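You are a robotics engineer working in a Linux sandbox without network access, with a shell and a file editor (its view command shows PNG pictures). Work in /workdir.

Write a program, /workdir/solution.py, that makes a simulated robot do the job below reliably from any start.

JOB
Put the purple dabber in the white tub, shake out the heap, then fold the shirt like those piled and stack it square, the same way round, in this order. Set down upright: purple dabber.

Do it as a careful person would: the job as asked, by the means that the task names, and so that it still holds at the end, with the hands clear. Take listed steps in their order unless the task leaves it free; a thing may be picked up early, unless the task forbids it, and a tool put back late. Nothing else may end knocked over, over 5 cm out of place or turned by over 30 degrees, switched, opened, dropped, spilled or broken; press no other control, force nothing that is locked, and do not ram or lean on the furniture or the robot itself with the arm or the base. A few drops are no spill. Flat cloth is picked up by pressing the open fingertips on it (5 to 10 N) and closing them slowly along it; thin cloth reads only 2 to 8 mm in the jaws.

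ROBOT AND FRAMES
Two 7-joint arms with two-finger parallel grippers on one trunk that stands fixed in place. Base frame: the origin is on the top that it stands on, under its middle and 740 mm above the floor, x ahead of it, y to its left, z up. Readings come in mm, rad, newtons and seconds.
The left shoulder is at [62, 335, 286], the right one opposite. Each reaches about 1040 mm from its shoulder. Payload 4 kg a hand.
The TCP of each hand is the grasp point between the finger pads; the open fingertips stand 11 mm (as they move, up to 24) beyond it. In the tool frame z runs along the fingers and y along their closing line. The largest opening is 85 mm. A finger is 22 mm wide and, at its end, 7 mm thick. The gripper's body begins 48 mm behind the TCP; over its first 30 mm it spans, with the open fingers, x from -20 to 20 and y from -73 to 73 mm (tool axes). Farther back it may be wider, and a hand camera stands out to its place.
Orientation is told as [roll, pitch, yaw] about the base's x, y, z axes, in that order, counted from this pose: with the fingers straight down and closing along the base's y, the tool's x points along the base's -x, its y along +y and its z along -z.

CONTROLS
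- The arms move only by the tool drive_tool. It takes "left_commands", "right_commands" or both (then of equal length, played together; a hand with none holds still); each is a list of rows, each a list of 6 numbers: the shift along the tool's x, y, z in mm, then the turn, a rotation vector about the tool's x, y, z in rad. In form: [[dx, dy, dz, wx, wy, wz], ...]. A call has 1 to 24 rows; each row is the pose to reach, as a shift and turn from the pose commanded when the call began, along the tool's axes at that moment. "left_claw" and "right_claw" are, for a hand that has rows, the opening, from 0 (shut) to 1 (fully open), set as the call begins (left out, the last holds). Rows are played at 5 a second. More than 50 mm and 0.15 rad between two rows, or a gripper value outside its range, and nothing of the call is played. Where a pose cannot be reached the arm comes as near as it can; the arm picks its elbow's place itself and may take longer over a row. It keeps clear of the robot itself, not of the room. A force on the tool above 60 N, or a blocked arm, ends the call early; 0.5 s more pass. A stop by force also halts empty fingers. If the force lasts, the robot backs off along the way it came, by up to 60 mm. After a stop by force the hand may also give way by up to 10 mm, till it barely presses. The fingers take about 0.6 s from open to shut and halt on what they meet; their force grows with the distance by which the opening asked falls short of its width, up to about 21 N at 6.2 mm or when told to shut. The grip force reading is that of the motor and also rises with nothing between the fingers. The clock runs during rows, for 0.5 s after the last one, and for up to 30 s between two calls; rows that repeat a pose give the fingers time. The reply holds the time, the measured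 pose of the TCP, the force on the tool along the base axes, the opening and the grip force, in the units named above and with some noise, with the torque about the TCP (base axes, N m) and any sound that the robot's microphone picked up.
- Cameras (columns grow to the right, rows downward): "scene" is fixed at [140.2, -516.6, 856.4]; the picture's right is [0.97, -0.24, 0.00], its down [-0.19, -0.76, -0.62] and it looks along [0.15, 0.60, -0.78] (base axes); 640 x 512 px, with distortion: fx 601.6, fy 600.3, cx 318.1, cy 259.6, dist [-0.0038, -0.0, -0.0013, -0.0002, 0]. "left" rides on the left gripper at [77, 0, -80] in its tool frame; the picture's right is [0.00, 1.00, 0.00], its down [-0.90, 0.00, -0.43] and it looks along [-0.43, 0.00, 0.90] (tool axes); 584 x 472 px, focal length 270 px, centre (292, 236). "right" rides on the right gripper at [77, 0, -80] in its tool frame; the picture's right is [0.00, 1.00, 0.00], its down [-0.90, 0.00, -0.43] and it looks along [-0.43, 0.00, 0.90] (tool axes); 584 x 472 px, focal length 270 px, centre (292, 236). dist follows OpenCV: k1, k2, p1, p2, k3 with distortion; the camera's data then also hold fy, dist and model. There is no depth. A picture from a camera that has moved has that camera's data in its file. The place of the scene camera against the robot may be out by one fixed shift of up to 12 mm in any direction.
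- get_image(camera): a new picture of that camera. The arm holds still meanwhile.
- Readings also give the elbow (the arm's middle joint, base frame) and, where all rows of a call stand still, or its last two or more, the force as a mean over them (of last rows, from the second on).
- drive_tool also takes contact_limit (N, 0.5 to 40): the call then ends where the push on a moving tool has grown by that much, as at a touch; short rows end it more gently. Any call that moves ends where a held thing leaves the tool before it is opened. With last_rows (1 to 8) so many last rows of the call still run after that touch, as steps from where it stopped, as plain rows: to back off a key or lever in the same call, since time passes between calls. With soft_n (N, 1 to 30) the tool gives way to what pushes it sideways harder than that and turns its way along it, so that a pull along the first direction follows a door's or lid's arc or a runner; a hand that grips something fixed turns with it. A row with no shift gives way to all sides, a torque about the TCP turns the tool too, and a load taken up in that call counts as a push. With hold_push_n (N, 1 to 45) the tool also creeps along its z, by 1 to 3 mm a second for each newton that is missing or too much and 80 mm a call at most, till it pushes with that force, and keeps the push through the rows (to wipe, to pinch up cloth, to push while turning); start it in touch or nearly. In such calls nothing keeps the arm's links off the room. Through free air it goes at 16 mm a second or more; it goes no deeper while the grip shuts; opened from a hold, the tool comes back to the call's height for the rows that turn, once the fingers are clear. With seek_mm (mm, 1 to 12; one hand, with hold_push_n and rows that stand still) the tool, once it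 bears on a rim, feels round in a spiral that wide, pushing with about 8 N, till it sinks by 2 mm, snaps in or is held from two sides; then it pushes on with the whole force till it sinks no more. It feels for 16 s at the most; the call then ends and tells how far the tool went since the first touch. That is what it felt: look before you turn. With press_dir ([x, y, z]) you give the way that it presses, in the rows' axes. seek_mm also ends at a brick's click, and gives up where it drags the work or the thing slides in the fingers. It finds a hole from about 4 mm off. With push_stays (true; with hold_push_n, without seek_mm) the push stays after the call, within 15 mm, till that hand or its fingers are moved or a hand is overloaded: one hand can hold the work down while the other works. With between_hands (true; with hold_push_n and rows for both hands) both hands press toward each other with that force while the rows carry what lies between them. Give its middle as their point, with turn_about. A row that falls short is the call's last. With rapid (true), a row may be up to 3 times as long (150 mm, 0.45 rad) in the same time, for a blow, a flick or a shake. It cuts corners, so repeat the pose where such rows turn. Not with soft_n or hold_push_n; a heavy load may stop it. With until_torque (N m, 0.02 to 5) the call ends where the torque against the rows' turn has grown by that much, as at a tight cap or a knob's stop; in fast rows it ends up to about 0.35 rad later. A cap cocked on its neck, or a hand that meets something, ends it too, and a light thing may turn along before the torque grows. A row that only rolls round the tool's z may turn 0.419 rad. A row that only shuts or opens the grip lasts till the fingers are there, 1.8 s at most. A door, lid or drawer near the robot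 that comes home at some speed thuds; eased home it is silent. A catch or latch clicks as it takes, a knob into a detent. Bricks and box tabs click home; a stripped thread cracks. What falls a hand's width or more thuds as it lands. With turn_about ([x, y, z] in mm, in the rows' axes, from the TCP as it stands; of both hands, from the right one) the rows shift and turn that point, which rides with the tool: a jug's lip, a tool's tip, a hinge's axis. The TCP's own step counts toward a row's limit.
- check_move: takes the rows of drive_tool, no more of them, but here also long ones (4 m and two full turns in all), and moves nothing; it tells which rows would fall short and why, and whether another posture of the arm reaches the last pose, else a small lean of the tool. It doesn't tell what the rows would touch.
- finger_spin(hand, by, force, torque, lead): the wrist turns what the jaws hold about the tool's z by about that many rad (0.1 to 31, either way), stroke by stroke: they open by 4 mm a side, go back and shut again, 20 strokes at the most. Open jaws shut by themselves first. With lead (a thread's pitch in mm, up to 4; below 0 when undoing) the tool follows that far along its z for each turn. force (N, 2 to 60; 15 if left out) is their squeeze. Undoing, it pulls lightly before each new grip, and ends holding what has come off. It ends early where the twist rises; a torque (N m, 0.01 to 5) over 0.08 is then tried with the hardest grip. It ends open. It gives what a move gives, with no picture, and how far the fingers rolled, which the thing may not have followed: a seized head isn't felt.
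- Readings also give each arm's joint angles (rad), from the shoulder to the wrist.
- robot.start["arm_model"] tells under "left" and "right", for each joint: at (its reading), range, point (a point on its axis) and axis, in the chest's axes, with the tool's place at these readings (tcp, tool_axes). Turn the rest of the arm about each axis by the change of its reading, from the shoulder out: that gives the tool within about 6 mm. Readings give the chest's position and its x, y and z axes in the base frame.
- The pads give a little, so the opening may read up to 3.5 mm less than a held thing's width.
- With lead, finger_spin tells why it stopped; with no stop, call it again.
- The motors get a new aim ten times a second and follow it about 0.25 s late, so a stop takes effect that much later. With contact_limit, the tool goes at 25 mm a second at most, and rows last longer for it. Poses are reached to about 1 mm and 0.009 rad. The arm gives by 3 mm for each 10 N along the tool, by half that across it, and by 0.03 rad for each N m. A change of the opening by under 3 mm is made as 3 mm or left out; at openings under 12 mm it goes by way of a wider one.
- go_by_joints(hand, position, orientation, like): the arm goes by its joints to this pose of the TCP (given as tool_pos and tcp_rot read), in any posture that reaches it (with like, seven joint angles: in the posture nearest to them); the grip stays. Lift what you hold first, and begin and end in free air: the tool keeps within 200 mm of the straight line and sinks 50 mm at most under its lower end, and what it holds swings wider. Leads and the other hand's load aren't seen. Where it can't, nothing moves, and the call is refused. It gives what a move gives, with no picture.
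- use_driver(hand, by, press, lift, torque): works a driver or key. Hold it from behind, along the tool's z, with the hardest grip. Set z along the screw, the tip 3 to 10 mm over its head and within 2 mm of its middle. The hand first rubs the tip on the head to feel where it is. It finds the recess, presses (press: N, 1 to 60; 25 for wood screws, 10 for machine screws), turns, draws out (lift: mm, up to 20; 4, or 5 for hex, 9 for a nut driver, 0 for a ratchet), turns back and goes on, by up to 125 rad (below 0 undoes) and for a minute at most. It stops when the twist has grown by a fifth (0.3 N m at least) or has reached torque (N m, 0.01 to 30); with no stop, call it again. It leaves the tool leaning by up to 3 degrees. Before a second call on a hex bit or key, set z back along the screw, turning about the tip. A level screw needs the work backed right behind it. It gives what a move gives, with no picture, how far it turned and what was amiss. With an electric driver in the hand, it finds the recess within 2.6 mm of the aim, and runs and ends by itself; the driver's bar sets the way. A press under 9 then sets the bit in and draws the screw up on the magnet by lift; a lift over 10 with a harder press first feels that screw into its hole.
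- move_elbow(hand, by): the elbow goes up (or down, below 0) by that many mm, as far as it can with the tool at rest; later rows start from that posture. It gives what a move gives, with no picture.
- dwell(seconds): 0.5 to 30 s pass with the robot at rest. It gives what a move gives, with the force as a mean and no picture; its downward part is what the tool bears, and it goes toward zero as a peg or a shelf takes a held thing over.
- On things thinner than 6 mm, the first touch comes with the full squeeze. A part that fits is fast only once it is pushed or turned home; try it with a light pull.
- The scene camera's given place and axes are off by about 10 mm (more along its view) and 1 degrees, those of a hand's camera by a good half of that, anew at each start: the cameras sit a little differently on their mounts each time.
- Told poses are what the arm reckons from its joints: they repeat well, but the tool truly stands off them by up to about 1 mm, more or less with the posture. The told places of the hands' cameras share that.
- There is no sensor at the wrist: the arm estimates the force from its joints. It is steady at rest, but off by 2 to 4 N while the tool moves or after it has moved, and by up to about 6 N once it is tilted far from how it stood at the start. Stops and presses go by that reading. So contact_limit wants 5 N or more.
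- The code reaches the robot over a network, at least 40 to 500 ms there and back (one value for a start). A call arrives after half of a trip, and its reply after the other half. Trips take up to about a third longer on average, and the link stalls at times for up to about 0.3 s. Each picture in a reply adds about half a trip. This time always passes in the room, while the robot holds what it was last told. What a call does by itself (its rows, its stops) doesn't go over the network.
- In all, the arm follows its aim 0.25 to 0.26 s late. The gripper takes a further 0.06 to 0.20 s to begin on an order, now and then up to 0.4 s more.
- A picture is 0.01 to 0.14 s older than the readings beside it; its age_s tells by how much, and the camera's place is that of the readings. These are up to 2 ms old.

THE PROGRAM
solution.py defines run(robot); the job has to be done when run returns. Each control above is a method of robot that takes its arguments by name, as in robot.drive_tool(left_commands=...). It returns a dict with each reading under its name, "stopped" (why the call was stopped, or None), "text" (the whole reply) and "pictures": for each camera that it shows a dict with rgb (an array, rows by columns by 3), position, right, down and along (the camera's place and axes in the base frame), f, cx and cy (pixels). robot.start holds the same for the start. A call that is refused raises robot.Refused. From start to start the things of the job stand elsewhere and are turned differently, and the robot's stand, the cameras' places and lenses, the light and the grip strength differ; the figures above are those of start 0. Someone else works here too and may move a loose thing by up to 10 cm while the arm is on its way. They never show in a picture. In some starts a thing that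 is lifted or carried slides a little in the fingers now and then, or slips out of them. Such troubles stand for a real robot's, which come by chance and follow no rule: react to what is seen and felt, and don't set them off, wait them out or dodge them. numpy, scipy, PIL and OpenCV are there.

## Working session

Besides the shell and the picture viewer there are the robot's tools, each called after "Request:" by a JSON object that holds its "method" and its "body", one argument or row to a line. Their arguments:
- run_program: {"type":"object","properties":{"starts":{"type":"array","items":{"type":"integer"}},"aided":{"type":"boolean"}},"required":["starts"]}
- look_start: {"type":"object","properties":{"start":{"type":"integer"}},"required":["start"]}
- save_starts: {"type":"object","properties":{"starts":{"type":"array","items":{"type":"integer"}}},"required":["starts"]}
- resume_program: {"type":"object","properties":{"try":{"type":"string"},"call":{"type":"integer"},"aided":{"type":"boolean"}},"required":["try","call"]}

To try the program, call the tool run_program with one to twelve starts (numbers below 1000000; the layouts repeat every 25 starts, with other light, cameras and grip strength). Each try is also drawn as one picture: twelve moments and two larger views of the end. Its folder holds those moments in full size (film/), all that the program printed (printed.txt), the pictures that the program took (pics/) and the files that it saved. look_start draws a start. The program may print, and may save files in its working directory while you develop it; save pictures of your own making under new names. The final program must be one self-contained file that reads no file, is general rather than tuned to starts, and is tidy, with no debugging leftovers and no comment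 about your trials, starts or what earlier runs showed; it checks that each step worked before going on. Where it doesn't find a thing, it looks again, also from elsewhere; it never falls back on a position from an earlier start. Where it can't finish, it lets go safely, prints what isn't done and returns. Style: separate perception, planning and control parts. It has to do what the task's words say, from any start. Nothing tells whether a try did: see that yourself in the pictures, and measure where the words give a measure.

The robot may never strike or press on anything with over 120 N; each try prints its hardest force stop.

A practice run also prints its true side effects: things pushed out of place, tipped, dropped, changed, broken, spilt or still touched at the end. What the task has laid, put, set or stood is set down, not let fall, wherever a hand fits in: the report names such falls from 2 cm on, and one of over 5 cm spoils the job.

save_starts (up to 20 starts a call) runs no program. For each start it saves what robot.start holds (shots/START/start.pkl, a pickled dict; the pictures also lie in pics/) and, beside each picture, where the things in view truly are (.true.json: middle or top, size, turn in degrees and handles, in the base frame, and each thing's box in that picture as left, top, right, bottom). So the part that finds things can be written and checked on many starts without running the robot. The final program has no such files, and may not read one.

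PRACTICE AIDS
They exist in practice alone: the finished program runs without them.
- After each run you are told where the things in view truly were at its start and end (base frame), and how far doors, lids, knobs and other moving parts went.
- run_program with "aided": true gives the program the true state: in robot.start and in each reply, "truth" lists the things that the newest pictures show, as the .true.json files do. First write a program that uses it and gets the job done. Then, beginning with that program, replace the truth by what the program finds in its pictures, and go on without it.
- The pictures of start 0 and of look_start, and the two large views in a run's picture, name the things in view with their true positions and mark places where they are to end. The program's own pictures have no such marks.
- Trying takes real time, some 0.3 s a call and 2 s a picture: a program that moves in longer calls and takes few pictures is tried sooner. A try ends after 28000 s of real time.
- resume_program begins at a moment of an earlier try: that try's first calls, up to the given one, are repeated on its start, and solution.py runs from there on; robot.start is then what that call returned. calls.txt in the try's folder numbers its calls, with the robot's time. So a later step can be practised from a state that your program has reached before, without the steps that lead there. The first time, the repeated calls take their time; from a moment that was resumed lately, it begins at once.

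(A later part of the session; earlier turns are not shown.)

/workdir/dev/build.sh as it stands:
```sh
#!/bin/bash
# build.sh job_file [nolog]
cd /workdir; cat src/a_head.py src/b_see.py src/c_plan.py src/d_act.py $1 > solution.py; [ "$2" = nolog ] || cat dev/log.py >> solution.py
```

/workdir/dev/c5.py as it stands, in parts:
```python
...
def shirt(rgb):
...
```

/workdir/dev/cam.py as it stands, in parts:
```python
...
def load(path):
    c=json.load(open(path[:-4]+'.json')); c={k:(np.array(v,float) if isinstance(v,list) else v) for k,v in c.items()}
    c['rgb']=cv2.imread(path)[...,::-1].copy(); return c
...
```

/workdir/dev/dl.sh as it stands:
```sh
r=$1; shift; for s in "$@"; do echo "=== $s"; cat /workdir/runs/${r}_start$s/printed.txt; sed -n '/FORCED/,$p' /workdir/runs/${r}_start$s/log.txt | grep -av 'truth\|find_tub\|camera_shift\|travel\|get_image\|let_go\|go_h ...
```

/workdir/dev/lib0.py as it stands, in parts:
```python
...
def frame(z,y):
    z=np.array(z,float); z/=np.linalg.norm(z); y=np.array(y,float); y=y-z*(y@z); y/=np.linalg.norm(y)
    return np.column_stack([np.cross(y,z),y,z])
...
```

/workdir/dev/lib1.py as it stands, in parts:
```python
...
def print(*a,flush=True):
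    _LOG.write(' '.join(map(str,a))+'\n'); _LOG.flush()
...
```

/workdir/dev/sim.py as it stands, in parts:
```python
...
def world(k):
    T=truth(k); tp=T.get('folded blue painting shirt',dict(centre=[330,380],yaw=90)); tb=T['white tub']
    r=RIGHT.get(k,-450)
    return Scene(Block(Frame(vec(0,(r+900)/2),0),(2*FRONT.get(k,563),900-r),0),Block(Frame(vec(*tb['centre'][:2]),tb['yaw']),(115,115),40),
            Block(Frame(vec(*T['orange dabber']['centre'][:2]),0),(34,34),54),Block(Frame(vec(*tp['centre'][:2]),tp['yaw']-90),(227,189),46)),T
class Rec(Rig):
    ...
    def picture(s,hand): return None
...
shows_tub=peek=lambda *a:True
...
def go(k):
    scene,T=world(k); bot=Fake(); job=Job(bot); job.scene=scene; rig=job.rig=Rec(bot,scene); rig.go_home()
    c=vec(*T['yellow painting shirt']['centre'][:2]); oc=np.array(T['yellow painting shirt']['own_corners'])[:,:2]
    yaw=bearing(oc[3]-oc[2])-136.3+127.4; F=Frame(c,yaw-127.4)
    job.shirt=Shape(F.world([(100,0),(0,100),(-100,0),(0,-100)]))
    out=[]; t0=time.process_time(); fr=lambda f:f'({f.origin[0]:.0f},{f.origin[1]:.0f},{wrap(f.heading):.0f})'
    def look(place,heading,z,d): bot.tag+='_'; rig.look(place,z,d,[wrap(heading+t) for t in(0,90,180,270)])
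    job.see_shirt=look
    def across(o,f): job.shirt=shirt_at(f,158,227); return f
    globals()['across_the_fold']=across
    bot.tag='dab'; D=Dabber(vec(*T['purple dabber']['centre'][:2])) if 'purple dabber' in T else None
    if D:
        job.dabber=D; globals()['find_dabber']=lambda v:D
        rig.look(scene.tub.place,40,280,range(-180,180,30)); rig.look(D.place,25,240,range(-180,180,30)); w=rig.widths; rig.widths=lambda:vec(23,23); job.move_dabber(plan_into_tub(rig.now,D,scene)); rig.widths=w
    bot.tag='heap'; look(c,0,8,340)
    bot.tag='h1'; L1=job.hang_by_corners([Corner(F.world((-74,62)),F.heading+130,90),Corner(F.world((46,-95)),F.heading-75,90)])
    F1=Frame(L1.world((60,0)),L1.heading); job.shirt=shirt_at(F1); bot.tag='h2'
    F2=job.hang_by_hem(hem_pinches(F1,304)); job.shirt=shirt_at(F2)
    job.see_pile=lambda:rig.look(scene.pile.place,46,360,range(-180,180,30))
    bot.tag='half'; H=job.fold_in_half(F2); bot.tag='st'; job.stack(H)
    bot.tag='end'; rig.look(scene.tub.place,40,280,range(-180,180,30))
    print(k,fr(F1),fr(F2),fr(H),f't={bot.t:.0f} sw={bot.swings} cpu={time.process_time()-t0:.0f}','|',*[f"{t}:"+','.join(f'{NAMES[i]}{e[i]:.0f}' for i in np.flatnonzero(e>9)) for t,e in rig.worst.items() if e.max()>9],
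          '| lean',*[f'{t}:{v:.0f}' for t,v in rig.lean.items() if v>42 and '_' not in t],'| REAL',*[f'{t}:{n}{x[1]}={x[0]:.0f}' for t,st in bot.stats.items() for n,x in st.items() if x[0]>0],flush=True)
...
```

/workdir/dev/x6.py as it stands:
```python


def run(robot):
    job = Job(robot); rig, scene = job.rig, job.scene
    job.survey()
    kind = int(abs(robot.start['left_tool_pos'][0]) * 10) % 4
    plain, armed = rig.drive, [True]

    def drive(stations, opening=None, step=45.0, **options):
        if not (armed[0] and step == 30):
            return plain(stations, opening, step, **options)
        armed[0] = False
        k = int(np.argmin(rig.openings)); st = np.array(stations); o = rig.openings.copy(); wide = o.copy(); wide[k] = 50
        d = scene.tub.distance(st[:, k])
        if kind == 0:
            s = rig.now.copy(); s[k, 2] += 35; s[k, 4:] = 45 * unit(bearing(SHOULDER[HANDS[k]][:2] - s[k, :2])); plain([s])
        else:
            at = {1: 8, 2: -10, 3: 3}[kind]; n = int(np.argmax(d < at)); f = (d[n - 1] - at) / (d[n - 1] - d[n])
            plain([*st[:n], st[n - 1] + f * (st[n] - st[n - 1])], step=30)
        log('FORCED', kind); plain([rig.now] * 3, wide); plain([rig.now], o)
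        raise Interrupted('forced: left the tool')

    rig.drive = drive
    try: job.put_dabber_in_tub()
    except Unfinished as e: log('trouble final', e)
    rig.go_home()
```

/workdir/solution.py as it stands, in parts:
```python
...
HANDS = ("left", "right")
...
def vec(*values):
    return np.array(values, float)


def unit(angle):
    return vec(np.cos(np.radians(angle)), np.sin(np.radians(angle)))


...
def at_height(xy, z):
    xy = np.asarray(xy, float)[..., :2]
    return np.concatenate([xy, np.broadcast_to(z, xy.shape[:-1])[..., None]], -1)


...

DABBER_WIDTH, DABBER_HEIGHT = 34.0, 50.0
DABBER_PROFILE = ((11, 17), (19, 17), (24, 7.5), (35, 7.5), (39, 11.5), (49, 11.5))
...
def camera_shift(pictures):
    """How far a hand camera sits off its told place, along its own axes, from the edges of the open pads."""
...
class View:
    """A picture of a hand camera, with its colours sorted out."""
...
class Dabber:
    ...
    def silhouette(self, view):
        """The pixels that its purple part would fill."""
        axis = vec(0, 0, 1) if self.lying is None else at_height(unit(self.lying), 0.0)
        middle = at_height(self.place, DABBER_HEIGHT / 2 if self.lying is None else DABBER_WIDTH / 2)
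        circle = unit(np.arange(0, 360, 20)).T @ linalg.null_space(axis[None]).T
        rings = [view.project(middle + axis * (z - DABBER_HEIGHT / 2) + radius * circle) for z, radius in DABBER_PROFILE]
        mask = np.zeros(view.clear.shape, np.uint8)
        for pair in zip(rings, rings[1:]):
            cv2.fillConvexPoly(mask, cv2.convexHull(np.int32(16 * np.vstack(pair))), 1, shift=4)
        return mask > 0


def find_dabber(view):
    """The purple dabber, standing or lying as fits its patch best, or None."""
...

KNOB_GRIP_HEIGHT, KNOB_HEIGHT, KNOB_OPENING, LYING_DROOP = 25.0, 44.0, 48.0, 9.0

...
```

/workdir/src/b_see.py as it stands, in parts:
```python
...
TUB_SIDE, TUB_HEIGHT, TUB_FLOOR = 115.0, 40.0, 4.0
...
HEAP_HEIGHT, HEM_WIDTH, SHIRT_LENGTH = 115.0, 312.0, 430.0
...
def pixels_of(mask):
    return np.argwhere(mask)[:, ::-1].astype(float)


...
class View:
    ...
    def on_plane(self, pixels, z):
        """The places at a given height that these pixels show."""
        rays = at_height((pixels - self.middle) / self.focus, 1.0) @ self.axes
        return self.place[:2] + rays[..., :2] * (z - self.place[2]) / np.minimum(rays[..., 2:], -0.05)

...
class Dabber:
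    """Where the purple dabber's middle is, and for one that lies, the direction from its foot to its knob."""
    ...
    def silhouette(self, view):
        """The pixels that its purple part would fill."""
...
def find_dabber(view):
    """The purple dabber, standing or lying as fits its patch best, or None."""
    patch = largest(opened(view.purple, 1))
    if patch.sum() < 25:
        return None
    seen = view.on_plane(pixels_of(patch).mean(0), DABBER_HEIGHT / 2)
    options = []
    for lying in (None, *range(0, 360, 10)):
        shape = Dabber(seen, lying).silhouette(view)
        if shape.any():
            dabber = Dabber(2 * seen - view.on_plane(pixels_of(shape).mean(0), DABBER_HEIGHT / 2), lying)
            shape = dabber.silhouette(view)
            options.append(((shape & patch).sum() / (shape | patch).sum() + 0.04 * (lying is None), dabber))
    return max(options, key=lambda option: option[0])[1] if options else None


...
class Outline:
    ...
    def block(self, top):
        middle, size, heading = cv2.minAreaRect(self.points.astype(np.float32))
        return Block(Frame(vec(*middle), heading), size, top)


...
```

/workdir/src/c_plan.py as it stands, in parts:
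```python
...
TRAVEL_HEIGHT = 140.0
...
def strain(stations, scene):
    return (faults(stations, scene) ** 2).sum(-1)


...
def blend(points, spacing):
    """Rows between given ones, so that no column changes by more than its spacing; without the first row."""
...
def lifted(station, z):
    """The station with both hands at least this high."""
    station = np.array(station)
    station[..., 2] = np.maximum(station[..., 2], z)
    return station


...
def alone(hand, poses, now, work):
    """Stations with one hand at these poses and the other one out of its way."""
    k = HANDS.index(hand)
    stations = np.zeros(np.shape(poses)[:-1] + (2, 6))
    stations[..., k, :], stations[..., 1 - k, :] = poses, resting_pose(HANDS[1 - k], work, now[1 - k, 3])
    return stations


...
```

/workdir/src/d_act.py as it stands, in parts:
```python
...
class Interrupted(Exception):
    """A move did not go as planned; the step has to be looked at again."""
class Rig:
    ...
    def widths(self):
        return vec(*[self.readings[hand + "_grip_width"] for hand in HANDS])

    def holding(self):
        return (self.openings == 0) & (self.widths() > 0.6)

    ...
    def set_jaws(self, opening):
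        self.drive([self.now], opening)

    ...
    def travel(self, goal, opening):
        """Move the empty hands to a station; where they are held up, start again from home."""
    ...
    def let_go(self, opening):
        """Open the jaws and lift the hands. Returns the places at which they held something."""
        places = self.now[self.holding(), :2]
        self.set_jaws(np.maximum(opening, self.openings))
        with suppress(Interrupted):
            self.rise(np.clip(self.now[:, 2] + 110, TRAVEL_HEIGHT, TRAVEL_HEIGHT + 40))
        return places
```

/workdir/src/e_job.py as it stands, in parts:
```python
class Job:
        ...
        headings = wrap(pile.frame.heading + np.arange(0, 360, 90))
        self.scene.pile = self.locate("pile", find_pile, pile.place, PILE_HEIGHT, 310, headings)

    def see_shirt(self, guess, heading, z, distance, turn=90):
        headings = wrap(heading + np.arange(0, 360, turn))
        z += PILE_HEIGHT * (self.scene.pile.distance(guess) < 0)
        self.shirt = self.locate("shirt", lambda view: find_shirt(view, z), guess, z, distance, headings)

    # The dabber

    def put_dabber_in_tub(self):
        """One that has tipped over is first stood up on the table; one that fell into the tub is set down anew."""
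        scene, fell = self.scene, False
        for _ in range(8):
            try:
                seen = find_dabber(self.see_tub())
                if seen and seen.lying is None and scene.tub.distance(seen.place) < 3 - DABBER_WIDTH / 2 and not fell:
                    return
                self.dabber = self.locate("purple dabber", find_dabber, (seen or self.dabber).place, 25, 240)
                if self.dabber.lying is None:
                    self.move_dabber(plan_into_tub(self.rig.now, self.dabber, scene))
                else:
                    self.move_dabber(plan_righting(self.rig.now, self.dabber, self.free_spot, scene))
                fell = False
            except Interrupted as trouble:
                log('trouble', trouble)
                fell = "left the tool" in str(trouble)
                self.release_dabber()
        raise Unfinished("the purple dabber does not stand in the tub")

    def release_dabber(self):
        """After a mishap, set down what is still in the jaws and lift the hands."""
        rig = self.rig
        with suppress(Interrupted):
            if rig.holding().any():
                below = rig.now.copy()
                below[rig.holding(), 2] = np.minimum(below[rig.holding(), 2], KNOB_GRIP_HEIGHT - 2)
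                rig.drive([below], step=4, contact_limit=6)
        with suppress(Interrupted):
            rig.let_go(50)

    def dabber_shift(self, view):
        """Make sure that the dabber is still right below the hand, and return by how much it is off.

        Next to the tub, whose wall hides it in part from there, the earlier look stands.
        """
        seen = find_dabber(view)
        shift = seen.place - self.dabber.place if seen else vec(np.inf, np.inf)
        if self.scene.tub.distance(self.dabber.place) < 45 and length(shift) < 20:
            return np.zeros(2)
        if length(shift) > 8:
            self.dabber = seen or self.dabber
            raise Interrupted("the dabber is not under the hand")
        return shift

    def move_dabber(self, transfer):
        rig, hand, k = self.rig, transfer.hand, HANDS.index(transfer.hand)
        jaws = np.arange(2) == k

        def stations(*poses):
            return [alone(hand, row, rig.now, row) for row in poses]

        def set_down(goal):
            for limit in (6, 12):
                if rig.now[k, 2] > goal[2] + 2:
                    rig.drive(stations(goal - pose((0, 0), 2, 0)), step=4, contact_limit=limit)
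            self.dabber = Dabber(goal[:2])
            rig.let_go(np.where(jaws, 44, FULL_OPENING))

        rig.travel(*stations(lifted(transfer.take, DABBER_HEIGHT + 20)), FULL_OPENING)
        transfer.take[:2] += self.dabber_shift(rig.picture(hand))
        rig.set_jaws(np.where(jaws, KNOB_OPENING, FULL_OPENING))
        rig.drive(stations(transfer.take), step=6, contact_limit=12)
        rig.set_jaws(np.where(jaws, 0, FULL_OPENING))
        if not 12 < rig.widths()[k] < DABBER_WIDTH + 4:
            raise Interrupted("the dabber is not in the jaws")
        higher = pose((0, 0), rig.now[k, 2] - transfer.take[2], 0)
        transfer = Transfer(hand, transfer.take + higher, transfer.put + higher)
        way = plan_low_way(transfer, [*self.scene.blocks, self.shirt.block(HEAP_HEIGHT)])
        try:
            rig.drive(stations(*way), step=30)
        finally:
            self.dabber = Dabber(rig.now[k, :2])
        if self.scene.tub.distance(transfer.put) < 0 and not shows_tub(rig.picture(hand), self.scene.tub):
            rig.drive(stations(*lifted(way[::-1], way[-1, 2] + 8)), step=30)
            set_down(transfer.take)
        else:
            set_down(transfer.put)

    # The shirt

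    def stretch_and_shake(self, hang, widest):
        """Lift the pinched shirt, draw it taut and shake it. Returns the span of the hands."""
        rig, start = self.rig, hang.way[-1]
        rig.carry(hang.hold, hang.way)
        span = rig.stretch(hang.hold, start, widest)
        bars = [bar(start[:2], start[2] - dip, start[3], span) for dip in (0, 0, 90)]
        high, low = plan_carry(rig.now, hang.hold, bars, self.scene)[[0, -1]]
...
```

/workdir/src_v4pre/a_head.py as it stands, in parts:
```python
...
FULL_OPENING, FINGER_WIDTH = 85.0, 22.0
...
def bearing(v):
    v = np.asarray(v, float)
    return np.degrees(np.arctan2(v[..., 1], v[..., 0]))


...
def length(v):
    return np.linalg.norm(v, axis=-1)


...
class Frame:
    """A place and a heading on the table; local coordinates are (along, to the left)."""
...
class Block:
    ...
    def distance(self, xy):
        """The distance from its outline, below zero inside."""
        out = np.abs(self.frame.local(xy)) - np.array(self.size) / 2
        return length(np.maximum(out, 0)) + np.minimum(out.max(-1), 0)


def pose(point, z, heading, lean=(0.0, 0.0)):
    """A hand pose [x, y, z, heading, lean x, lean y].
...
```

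View /workdir/viz/s.png

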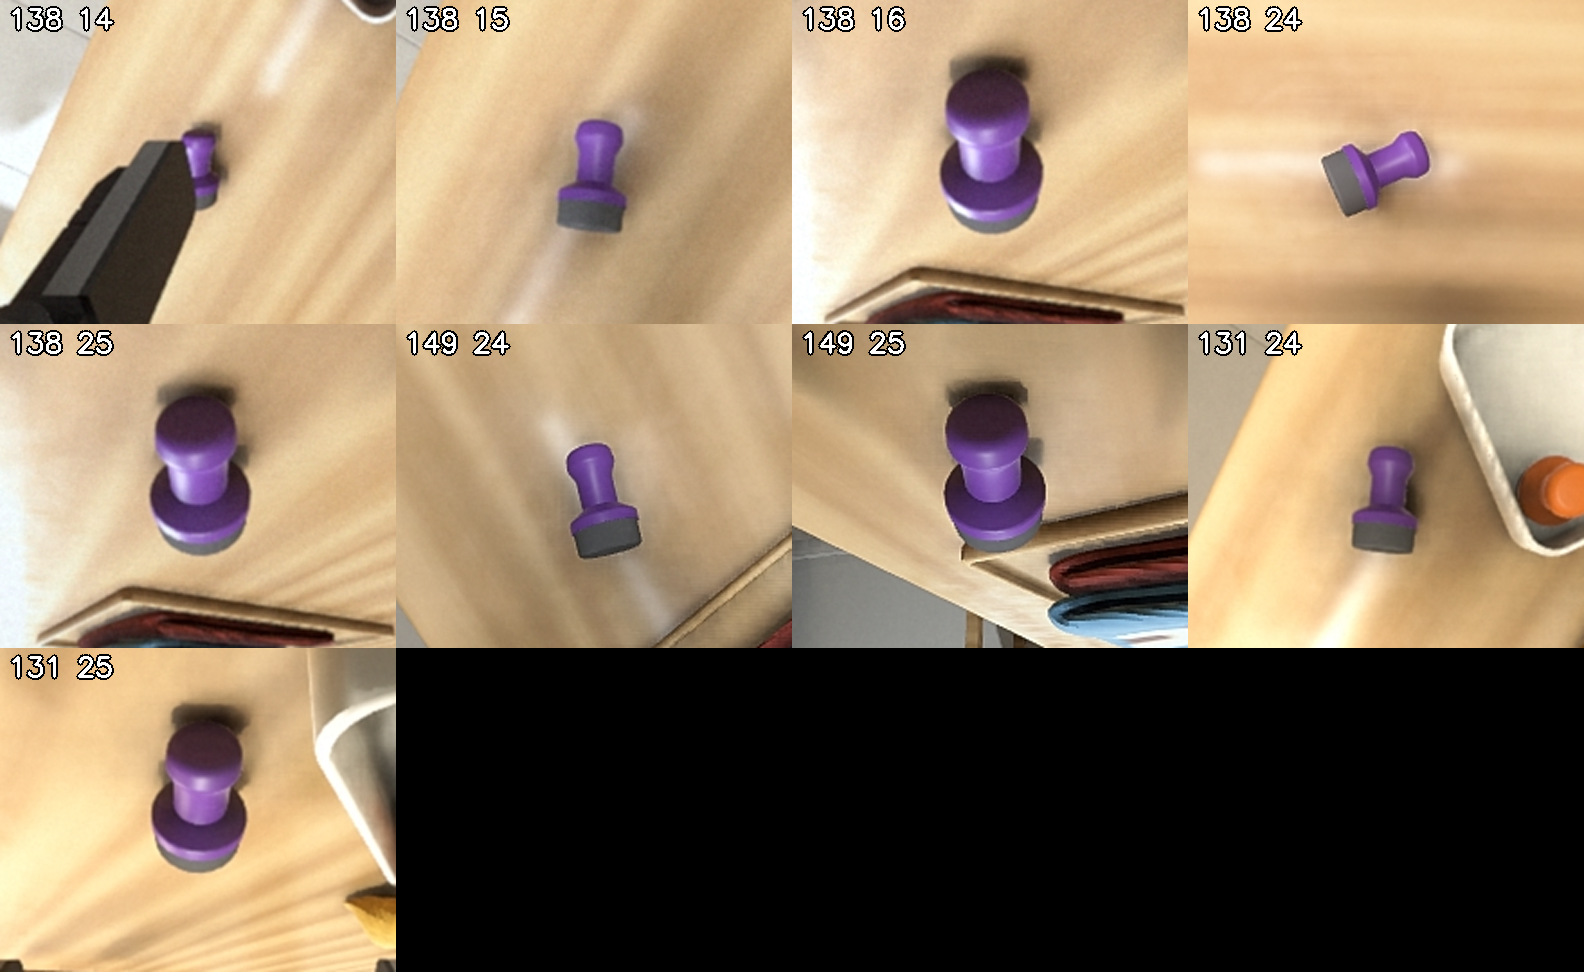

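```bash
cd /workdir; W=170 bash dev/dl.sh 034 128 135 | head -60; python3 - <<'EOF'
def sub(path, old, new):
    s=open(path).read(); assert s.count(old)==1,(path,old,s.count(old)); open(path,'w').write(s.replace(old,new))
B,C,D,E=['src/%s.py'%n for n in ('b_see','c_plan','d_act','e_job')]
sub(B,'DABBER_WIDTH, DABBER_HEIGHT = 34.0, 50.0','DABBER_WIDTH, DABBER_HEIGHT, LYING_MIDDLE, LYING_DROOP = 34.0, 50.0, 15.0, 9.0')
sub(B,'''        axis = vec(0, 0, 1) if self.lying is None else at_height(unit(self.lying), 0.0)
        middle = at_height(self.place, DABBER_HEIGHT / 2 if self.lying is None else DABBER_WIDTH / 2)
''','''        level, down = unit(LYING_DROOP)
        axis = vec(0, 0, 1) if self.lying is None else at_height(level * unit(self.lying), -down)
        middle = at_height(self.place, DABBER_HEIGHT / 2 if self.lying is None else LYING_MIDDLE)
''')
sub(C,'KNOB_GRIP_HEIGHT, KNOB_HEIGHT, KNOB_OPENING, LYING_DROOP = 25.0, 44.0, 48.0, 9.0','KNOB_GRIP_HEIGHT, KNOB_HEIGHT, KNOB_OPENING = 25.0, 44.0, 48.0')
EOF
dev/build.sh src/e_job.py nolog; cat > dev/db2.py <<'EOF'
import sys,glob
from cam import *
exec(open('/workdir/solution.py').read()); log=print
np.set_printoptions(precision=0,suppress=True)
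for r,tr,n in (('034_start138',(461,133),12),('034_start149',(441,285),4),('034_start131',(480,-236),4),('034_start127',(373,-351),2),('033_start130',(494,-321),3)):
    fs=sorted(f for f in glob.glob(f'/workdir/runs/{r}/pics/*.png') if not f.split('/')[-1].startswith('000'))
    sh={h:camera_shift([load(f) for f in fs if h in f][:4]) for h in HANDS}
    for f in fs[-n:]:
        h='left' if 'left' in f else 'right'; d=find_dabber(View(load(f),sh[h],[]))
        print(r,f[-13:],d and (d.place-tr,d.lying))
EOF
cd dev; python3 db2.py
```

```text
=== 128
FORCED 3
#16 move_dabber t=44.8  R(465 -182 102) w50.2 F(1 0 1)  
#17 move_dabber t=46.2  R(465 -182 102) w0.0 F(1 0 1)  
trouble forced: left the tool
  find_dabber 0.1s -> ([ 485., -145.]), lying=130)
  find_dabber 0.1s -> ([ 484., -147.]), lying=120)
  plan_righting 0.1s -> Transfer(hand='right', take=([ 479., -138., 11., -60., -27., 48.]), put=([462., 228., 35., -60., 22., -38.]))
  find_dabber 0.1s -> ([ 485., -143.]), lying=130)
#29 set_jaws t=70.1  R(469 -121 84) w48.3 F(-0 -2 3)  
#30 move_dabber t=73.3  R(470 -118 25) w48.3 F(1 -1 4)  
#31 set_jaws t=74.7  R(470 -118 25) w22.0 F(1 -1 4)  
#32 move_dabber t=78.7  R(470 213 88) w22.0 F(0 3 0)  
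#33 set_down t=81.7  R(470 214 57) w22.0 F(1 3 -0) stopped in row 10 (right hand): T
#34 set_down t=82.9  R(470 214 57) w22.0 F(0 1 8)  
  find_dabber 0.1s -> ([463., 224.]), lying=None)
  plan_into_tub 0.7s -> Transfer(hand='right', take=([463., 224., 25., -45., 0., -0.]), put=([ 468., -299., 29., -24., 0., -0.]))
  find_dabber 0.1s -> ([463., 227.]), lying=None)
#46 set_jaws t=108.4  R(462 223 94) w48.3 F(1 2 1)  
#47 move_dabber t=110.9  R(462 227 49) w48.3 F(0 2 2)  
#48 set_jaws t=112.3  R(462 227 49) w21.7 F(0 2 2)  
#49 move_dabber t=117.9  R(467 -299 104) w21.7 F(0 1 0)  
#51 set_down t=121.5  R(467 -299 64) w21.7 F(1 2 2) stopped in row 12 (right hand): T
#52 set_down t=123.0  R(467 -299 63) w21.7 F(1 1 0) stopped in row 4 (right hand): T
  find_dabber 0.1s -> ([ 460., -292.]), lying=None)
=== 135
FORCED 2
#17 move_dabber t=44.2  R(414 -562 103) w50.0 F(-1 -0 -0)  
#18 move_dabber t=45.4  R(414 -562 103) w0.0 F(-1 -0 -0)  
trouble forced: left the tool
  find_dabber 0.1s -> ([ 408., -614.]), lying=70)
  find_dabber 0.1s -> ([ 407., -614.]), lying=70)
  plan_righting 0.1s -> Transfer(hand='right', take=([ 414., -596., 6., 70., 0., 0.]), put=([416., -96., 2., 70., 0., 0.]))
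  find_dabber 0.1s -> ([ 405., -612.]), lying=70)
#28 set_jaws t=58.5  R(415 -596 94) w48.1 F(0 -0 -0)  
#29 move_dabber t=61.7  R(415 -596 32) w48.1 F(-0 1 2)  
#30 set_jaws t=63.3  R(415 -595 30) w21.8 F(-0 0 0)  
#31 move_dabber t=66.5  R(416 -404 97) w21.8 F(0 -1 0)  
#32 move_dabber t=69.5  R(418 -95 36) w21.8 F(-0 -0 -1)  
#33 set_down t=70.7  R(418 -95 25) w21.8 F(-2 0 1)  
  find_dabber 0.1s -> ([ 418., -115.]), lying=70)
  plan_righting 0.1s -> Transfer(hand='left', take=([ 422., -105., 10., -110., 15., 41.]), put=([ 416., -96., 36., -140., -42., -35.]))
  find_dabber 0.1s -> ([ 418., -115.]), lying=70)
#46 set_jaws t=97.0 L(429 -88 86) w48.5 F(-0 0 1)   
#47 move_dabber t=100.0 L(428 -88 26) w48.5 F(-1 2 2)   
#48 set_jaws t=101.2 L(427 -87 26) w21.8 F(-1 2 2)   
#49 move_dabber t=106.2 L(401 -108 85) w21.8 F(1 4 1)   
#50 set_down t=108.8 L(402 -107 56) w21.8 F(1 2 2)  stopped in row 10 (left hand): T
#51 set_down t=110.3 L(402 -108 56) w21.8 F(1 3 3)  stopped in row 2 (left hand): T
  find_dabber 0.1s -> ([414., -96.]), lying=None)
  plan_into_tub 0.6s -> Transfer(hand='right', take=([414., -96., 25., 30., 0., 0.]), put=([ 424., -583., 29., -3., 0., -0.]))
  find_dabber 0.1s -> ([416., -96.]), lying=None)
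#63 set_jaws t=131.3  R(416 -96 94) w48.1 F(-0 0 -0)  
#64 move_dabber t=133.7  R(418 -96 49) w48.1 F(0 -0 -0)  
#65 set_jaws t=134.8  R(418 -96 48) w21.5 F(0 -0 0)  
#66 move_dabber t=140.8  R(425 -582 104) w21.5 F(0 -0 0)  
#68 set_down t=144.8  R(426 -583 52) w21.5 F(-0 -0 3)  
  find_dabber 0.1s -> ([ 423., -583.]), lying=None)
034_start138 /086_left.png (array([-2., -4.]), 310)
034_start138 /089_left.png (array([ 1., -2.]), 290)
034_start138 /093_left.png (array([-4., 11.]), 290)
034_start138 097_right.png (array([ 1., -7.]), 290)
034_start138 101_right.png (array([ 1., -6.]), 290)
034_start138 /104_left.png (array([-4., 11.]), 290)
034_start138 109_right.png (array([ 1., -7.]), 300)
034_start138 113_right.png (array([ 1., -6.]), 290)
034_start138 /116_left.png (array([-4., 11.]), 290)
034_start138 121_right.png (array([ 1., -7.]), 290)
034_start138 124_right.png (array([ 1., -6.]), 290)
034_start138 /127_left.png (array([-6., 12.]), 120)
034_start149 /105_left.png (array([ 3., 12.]), 250)
034_start149 109_right.png None
034_start149 /114_left.png (array([-2., -0.]), 250)
034_start149 /119_left.png (array([ 5., 14.]), 60)
034_start131 105_right.png (array([-5., 15.]), 110)
034_start131 111_right.png (array([0., 2.]), 300)
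034_start131 113_right.png (array([ 1., -1.]), 290)
034_start131 118_right.png (array([-7., 15.]), 120)
034_start127 /133_left.png (array([-4.,  0.]), 190)
034_start127 136_right.png (array([-7., -2.]), None)
033_start130 089_right.png (array([ 2., -2.]), 290)
033_start130 092_right.png (array([-0., -0.]), 290)
033_start130 094_right.png (array([-5., 10.]), 290)
```

```bash
cd /workdir; python3 - <<'EOF'
def sub(path, old, new):
    s=open(path).read(); assert s.count(old)==1,(path,old,s.count(old)); open(path,'w').write(s.replace(old,new))
B,C,D,E=['src/%s.py'%n for n in ('b_see','c_plan','d_act','e_job')]
sub(B,'''    seen = view.on_plane(pixels_of(patch).mean(0), DABBER_HEIGHT / 2)
    options = []
    for lying in (None, *range(0, 360, 10)):
        shape = Dabber(seen, lying).silhouette(view)
        if shape.any():
            dabber = Dabber(2 * seen - view.on_plane(pixels_of(shape).mean(0), DABBER_HEIGHT / 2), lying)
''','''    centre, options = pixels_of(patch).mean(0), []
    for lying in (None, *range(0, 360, 10)):
        z = DABBER_HEIGHT / 2 if lying is None else LYING_MIDDLE
        shape = Dabber(view.on_plane(centre, z), lying).silhouette(view)
        if shape.any():
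            dabber = Dabber(2 * view.on_plane(centre, z) - view.on_plane(pixels_of(shape).mean(0), z), lying)
''')
EOF
dev/build.sh src/e_job.py nolog; cd dev; python3 db2.py
```

```text
034_start138 /086_left.png (array([-2., -4.]), 310)
034_start138 /089_left.png (array([ 1., -2.]), 290)
034_start138 /093_left.png (array([-5., 13.]), 290)
034_start138 097_right.png (array([ 1., -7.]), 290)
034_start138 101_right.png (array([ 1., -6.]), 290)
034_start138 /104_left.png (array([-8., 15.]), 120)
034_start138 109_right.png (array([ 1., -7.]), 290)
034_start138 113_right.png (array([ 1., -6.]), 290)
034_start138 /116_left.png (array([-7., 16.]), 120)
034_start138 121_right.png (array([ 1., -7.]), 290)
034_start138 124_right.png (array([ 1., -6.]), 290)
034_start138 /127_left.png (array([-8., 15.]), 120)
034_start149 /105_left.png (array([ 4., 18.]), 80)
034_start149 109_right.png None
034_start149 /114_left.png (array([-2., -0.]), 250)
034_start149 /119_left.png (array([ 4., 18.]), 80)
034_start131 105_right.png (array([-6., 18.]), 110)
034_start131 111_right.png (array([0., 1.]), 300)
034_start131 113_right.png (array([ 1., -1.]), 290)
034_start131 118_right.png (array([-9., 18.]), 120)
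034_start127 /133_left.png (array([-4.,  0.]), 190)
034_start127 136_right.png (array([-7., -2.]), None)
033_start130 089_right.png (array([ 1., -2.]), 290)
033_start130 092_right.png (array([-1., -0.]), 290)
033_start130 094_right.png (array([-5., 10.]), 290)
```

```bash
cd /workdir; python3 - <<'EOF'
def sub(path, old, new):
    s=open(path).read(); assert s.count(old)==1,(path,old,s.count(old)); open(path,'w').write(s.replace(old,new))
B,C,D,E=['src/%s.py'%n for n in ('b_see','c_plan','d_act','e_job')]
sub(B,'''    centre, options = pixels_of(patch).mean(0), []
    for lying in (None, *range(0, 360, 10)):
        z = DABBER_HEIGHT / 2 if lying is None else LYING_MIDDLE
        shape = Dabber(view.on_plane(centre, z), lying).silhouette(view)
        if shape.any():
            dabber = Dabber(2 * view.on_plane(centre, z) - view.on_plane(pixels_of(shape).mean(0), z), lying)
''','''    seen = view.on_plane(pixels_of(patch).mean(0), DABBER_HEIGHT / 2)
    options = []
    for lying in (None, *range(0, 360, 10)):
        shape = Dabber(seen, lying).silhouette(view)
        if shape.any():
            dabber = Dabber(2 * seen - view.on_plane(pixels_of(shape).mean(0), DABBER_HEIGHT / 2), lying)
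''')
s=open(C).read()
i=s.index('# The dabber'); j=s.index('# The shirt')
s=s[:i]+'''# The dabber

KNOB_GRIP_HEIGHT, KNOB_HEIGHT, KNOB_OPENING, ENDS_OPENING = 25.0, 44.0, 48.0, 66.0


@dataclass
class Transfer:
    """The poses at which one hand takes the dabber and sets it down, and how far its jaws are open for that."""
    take: np.ndarray
    put: np.ndarray
    opening: float = KNOB_OPENING
    cost: float = 0.0


def crowding(transfer, scene):
    """A cost for open fingers that would come down on the tub's wall or on another thing."""
    corners = vec(FINGER_WIDTH / 2, transfer.opening / 2 + 5) * list(itertools.product((-1, 1), repeat=2))
    tips = Frame(transfer.take[:2], transfer.take[3]).world(corners)
    inside = scene.tub.distance(transfer.take) < 0
    room = np.min([-3 - block.distance(tips) if inside and block is scene.tub else block.distance(tips) for block in scene.blocks], 0)
    return (np.maximum(0, 5 - room) ** 2).sum() / 3


def best_transfer(now, transfers, scene):
    """The hand and the transfer that suit the arms best."""
    takes, puts = np.array([(transfer.take, transfer.put) for transfer in transfers]).swapaxes(0, 1)
    costs = vec(*[transfer.cost + crowding(transfer, scene) for transfer in transfers]) + ((puts[:, 3] - takes[:, 3]) / 90) ** 2
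    options = []
    for k, hand in enumerate(HANDS):
        cost = costs + ((takes[:, 3] - now[k, 3]) / 90) ** 2
        for poses in (takes, lifted(takes, TRAVEL_HEIGHT), lifted((takes + puts) / 2, 60), lifted(puts, TRAVEL_HEIGHT), puts):
            cost = cost + strain(alone(hand, poses, now, poses[0, :2]), scene)
        options.append((cost.min(), hand, transfers[cost.argmin()]))
    return min(options, key=lambda option: option[0])[1:]


def plan_into_tub(now, dabber, scene):
    """Move the standing dabber into the tub, away from the one that is there and with room for the jaws."""
    goal, away = scene.tub.place, scene.tub.frame.heading
    if scene.other_dabber:
        away = bearing(goal - scene.other_dabber.place)
        goal = goal + np.clip(56 - length(goal - scene.other_dabber.place), 0, 26) * unit(away)
    floor = TUB_FLOOR * (scene.tub.distance(dabber.place) < 0)
    choices = itertools.product(range(-270, 271, 15), away + np.arange(-360, 361, 180), range(-30, 31, 10))
    return best_transfer(now, [
        Transfer(pose(dabber.place, KNOB_GRIP_HEIGHT + floor, first, lean * unit(first)),
                 pose(goal, KNOB_GRIP_HEIGHT + TUB_FLOOR, last, lean * unit(last)), cost=(lean / 10) ** 2)
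        for first, last, lean in choices], scene)


def plan_righting(now, dabber, goal, scene):
    """Take the lying dabber by its knob and stand it at the goal; where the hand has no room to lean, lay it there."""
    def cramped(place, lying):
        return min(block.distance(place + 50 * unit(lying)) for block in scene.blocks) < 45

    floor, axis = TUB_FLOOR * (scene.tub.distance(dabber.place) < 0), unit(dabber.lying)
    to_knob, transfers = KNOB_HEIGHT - DABBER_HEIGHT / 2, []
    for heading, swing in itertools.product(dabber.lying + np.arange(-540, 541, 180), range(-180, 181, 30)):
        for along, turn, opening in ((to_knob, 0, KNOB_OPENING), (-12, 0, KNOB_OPENING), (0, 90, ENDS_OPENING)):
            transfers.append(Transfer(pose(dabber.place + along * axis, floor + 2, heading + turn),
                                      pose(goal + along * unit(dabber.lying + swing), 2, heading + turn + swing),
                                      opening, 12 + 3 * (along < to_knob) + 20 * cramped(goal, dabber.lying + swing)))
        for lean in () if cramped(dabber.place, dabber.lying) else (44, 55):
            low = FINGER_WIDTH / 2 * np.sin(np.radians(lean))
            transfers.append(Transfer(pose(dabber.place + (to_knob - low) * axis, 2 + low, heading, lean * axis),
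                                      pose(goal, KNOB_HEIGHT - low, heading + swing, (lean - 90 - LYING_DROOP) * unit(dabber.lying + swing))))
    return best_transfer(now, transfers, scene)


def plan_low_way(take, put, upright, blocks):
    """Poses from taking to just over the place of setting down, no higher than the things in the way call for."""
    way = np.vstack([take, blend([take, put], vec(30, 30, 30, 15, 8, 8))])
    beside, above = (32, 10) if upright else (60, 35)
    tops = np.max([np.where(block.distance(way) < beside, block.top, 0) for block in blocks], 0)
    way[:, 2] += ndimage.maximum_filter1d(tops, 3) + above
    return way


'''+s[j:]
open(C,'w').write(s)

s=open(E).read()
i=s.index('    def dabber_shift'); j=s.index('    # The shirt')
s=s[:i]+'''    def dabber_shift(self, view):
        """Make sure that the dabber is still right below the hand, and return by how much it is off.

        One that lies, or stands by the wall of the tub, shows poorly from there; for it the earlier look stands.
        """
        seen, expected = find_dabber(view), self.dabber
        plain = expected.lying is None and self.scene.tub.distance(expected.place) > 45
        if seen is None or length(seen.place - expected.place) > (8 if plain else 25):
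            self.dabber = seen or expected
            raise Interrupted("the dabber is not under the hand")
        return (seen.place - expected.place) * plain

    def move_dabber(self, hand, transfer):
        rig, k, upright = self.rig, HANDS.index(hand), self.dabber.lying is None

        def stations(*poses):
            return [alone(hand, row, rig.now, row) for row in poses]

        def jaws(opening):
            return np.where(np.arange(2) == k, opening, FULL_OPENING)

        def set_down(goal):
            for limit in (6, 12):
                if rig.now[k, 2] > goal[2] + 2:
                    rig.drive(stations(goal - pose((0, 0), 2, 0)), step=4, contact_limit=limit)
            self.dabber = Dabber(goal[:2])
            rig.let_go(jaws(transfer.opening - 4))

        rig.travel(*stations(lifted(transfer.take, DABBER_HEIGHT + 20)), FULL_OPENING)
        take = transfer.take + pose(self.dabber_shift(rig.picture(hand)), 0, 0)
        rig.set_jaws(jaws(transfer.opening))
        rig.drive(stations(take), step=6, contact_limit=12)
        higher = pose((0, 0), rig.now[k, 2] - take[2], 0)
        if higher[2] > 15:
            raise Interrupted("a finger has come down on something")
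        rig.set_jaws(jaws(0))
        if not 12 < rig.widths()[k] < transfer.opening - 8:
            raise Interrupted("the dabber is not in the jaws")
        take, put = take + higher, transfer.put + higher
        way = plan_low_way(take, put, upright, [*self.scene.blocks, self.shirt.block(HEAP_HEIGHT)])
        try:
            rig.drive(stations(*way), step=30)
        finally:
            self.dabber = Dabber(rig.now[k, :2])
        if upright and not shows_tub(rig.picture(hand), self.scene.tub):
            rig.drive(stations(*lifted(way[::-1], way[-1, 2] + 8)), step=30)
            put = take
        set_down(put)

'''+s[j:]
s=s.replace('self.move_dabber(plan_into_tub(','self.move_dabber(*plan_into_tub(').replace('self.move_dabber(plan_righting(','self.move_dabber(*plan_righting(')
s=s.replace('''            rig.let_go(50)''','''            rig.let_go(max(KNOB_OPENING, (rig.widths() * rig.holding()).max() + 12))''')
open(E,'w').write(s)
EOF
sed -n '/def put_dabber_in_tub/,/def dabber_shift/p' src/e_job.py; sed -i 's/job.move_dabber(plan_into_tub/job.move_dabber(*plan_into_tub/' dev/sim.py; bash dev/xb.sh dev/x6.py
```

```text
    def put_dabber_in_tub(self):
        """One that has tipped over is first stood up on the table; one that fell into the tub is set down anew."""
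        scene, fell = self.scene, False
        for _ in range(8):
            try:
                seen = find_dabber(self.see_tub())
                if seen and seen.lying is None and scene.tub.distance(seen.place) < 3 - DABBER_WIDTH / 2 and not fell:
                    return
                self.dabber = self.locate("purple dabber", find_dabber, (seen or self.dabber).place, 25, 240)
                if self.dabber.lying is None:
                    self.move_dabber(*plan_into_tub(self.rig.now, self.dabber, scene))
                else:
                    self.move_dabber(*plan_righting(self.rig.now, self.dabber, self.free_spot, scene))
                fell = False
            except Interrupted as trouble:
                log('trouble', trouble)
                fell = "left the tool" in str(trouble)
                self.release_dabber()
        raise Unfinished("the purple dabber does not stand in the tub")

    def release_dabber(self):
        """After a mishap, set down what is still in the jaws and lift the hands."""
        rig = self.rig
        with suppress(Interrupted):
            if rig.holding().any():
                below = rig.now.copy()
                below[rig.holding(), 2] = np.minimum(below[rig.holding(), 2], KNOB_GRIP_HEIGHT - 2)
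                rig.drive([below], step=4, contact_limit=6)
        with suppress(Interrupted):
            rig.let_go(max(KNOB_OPENING, (rig.widths() * rig.holding()).max() + 12))

    def dabber_shift(self, view):
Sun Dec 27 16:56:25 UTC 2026
```

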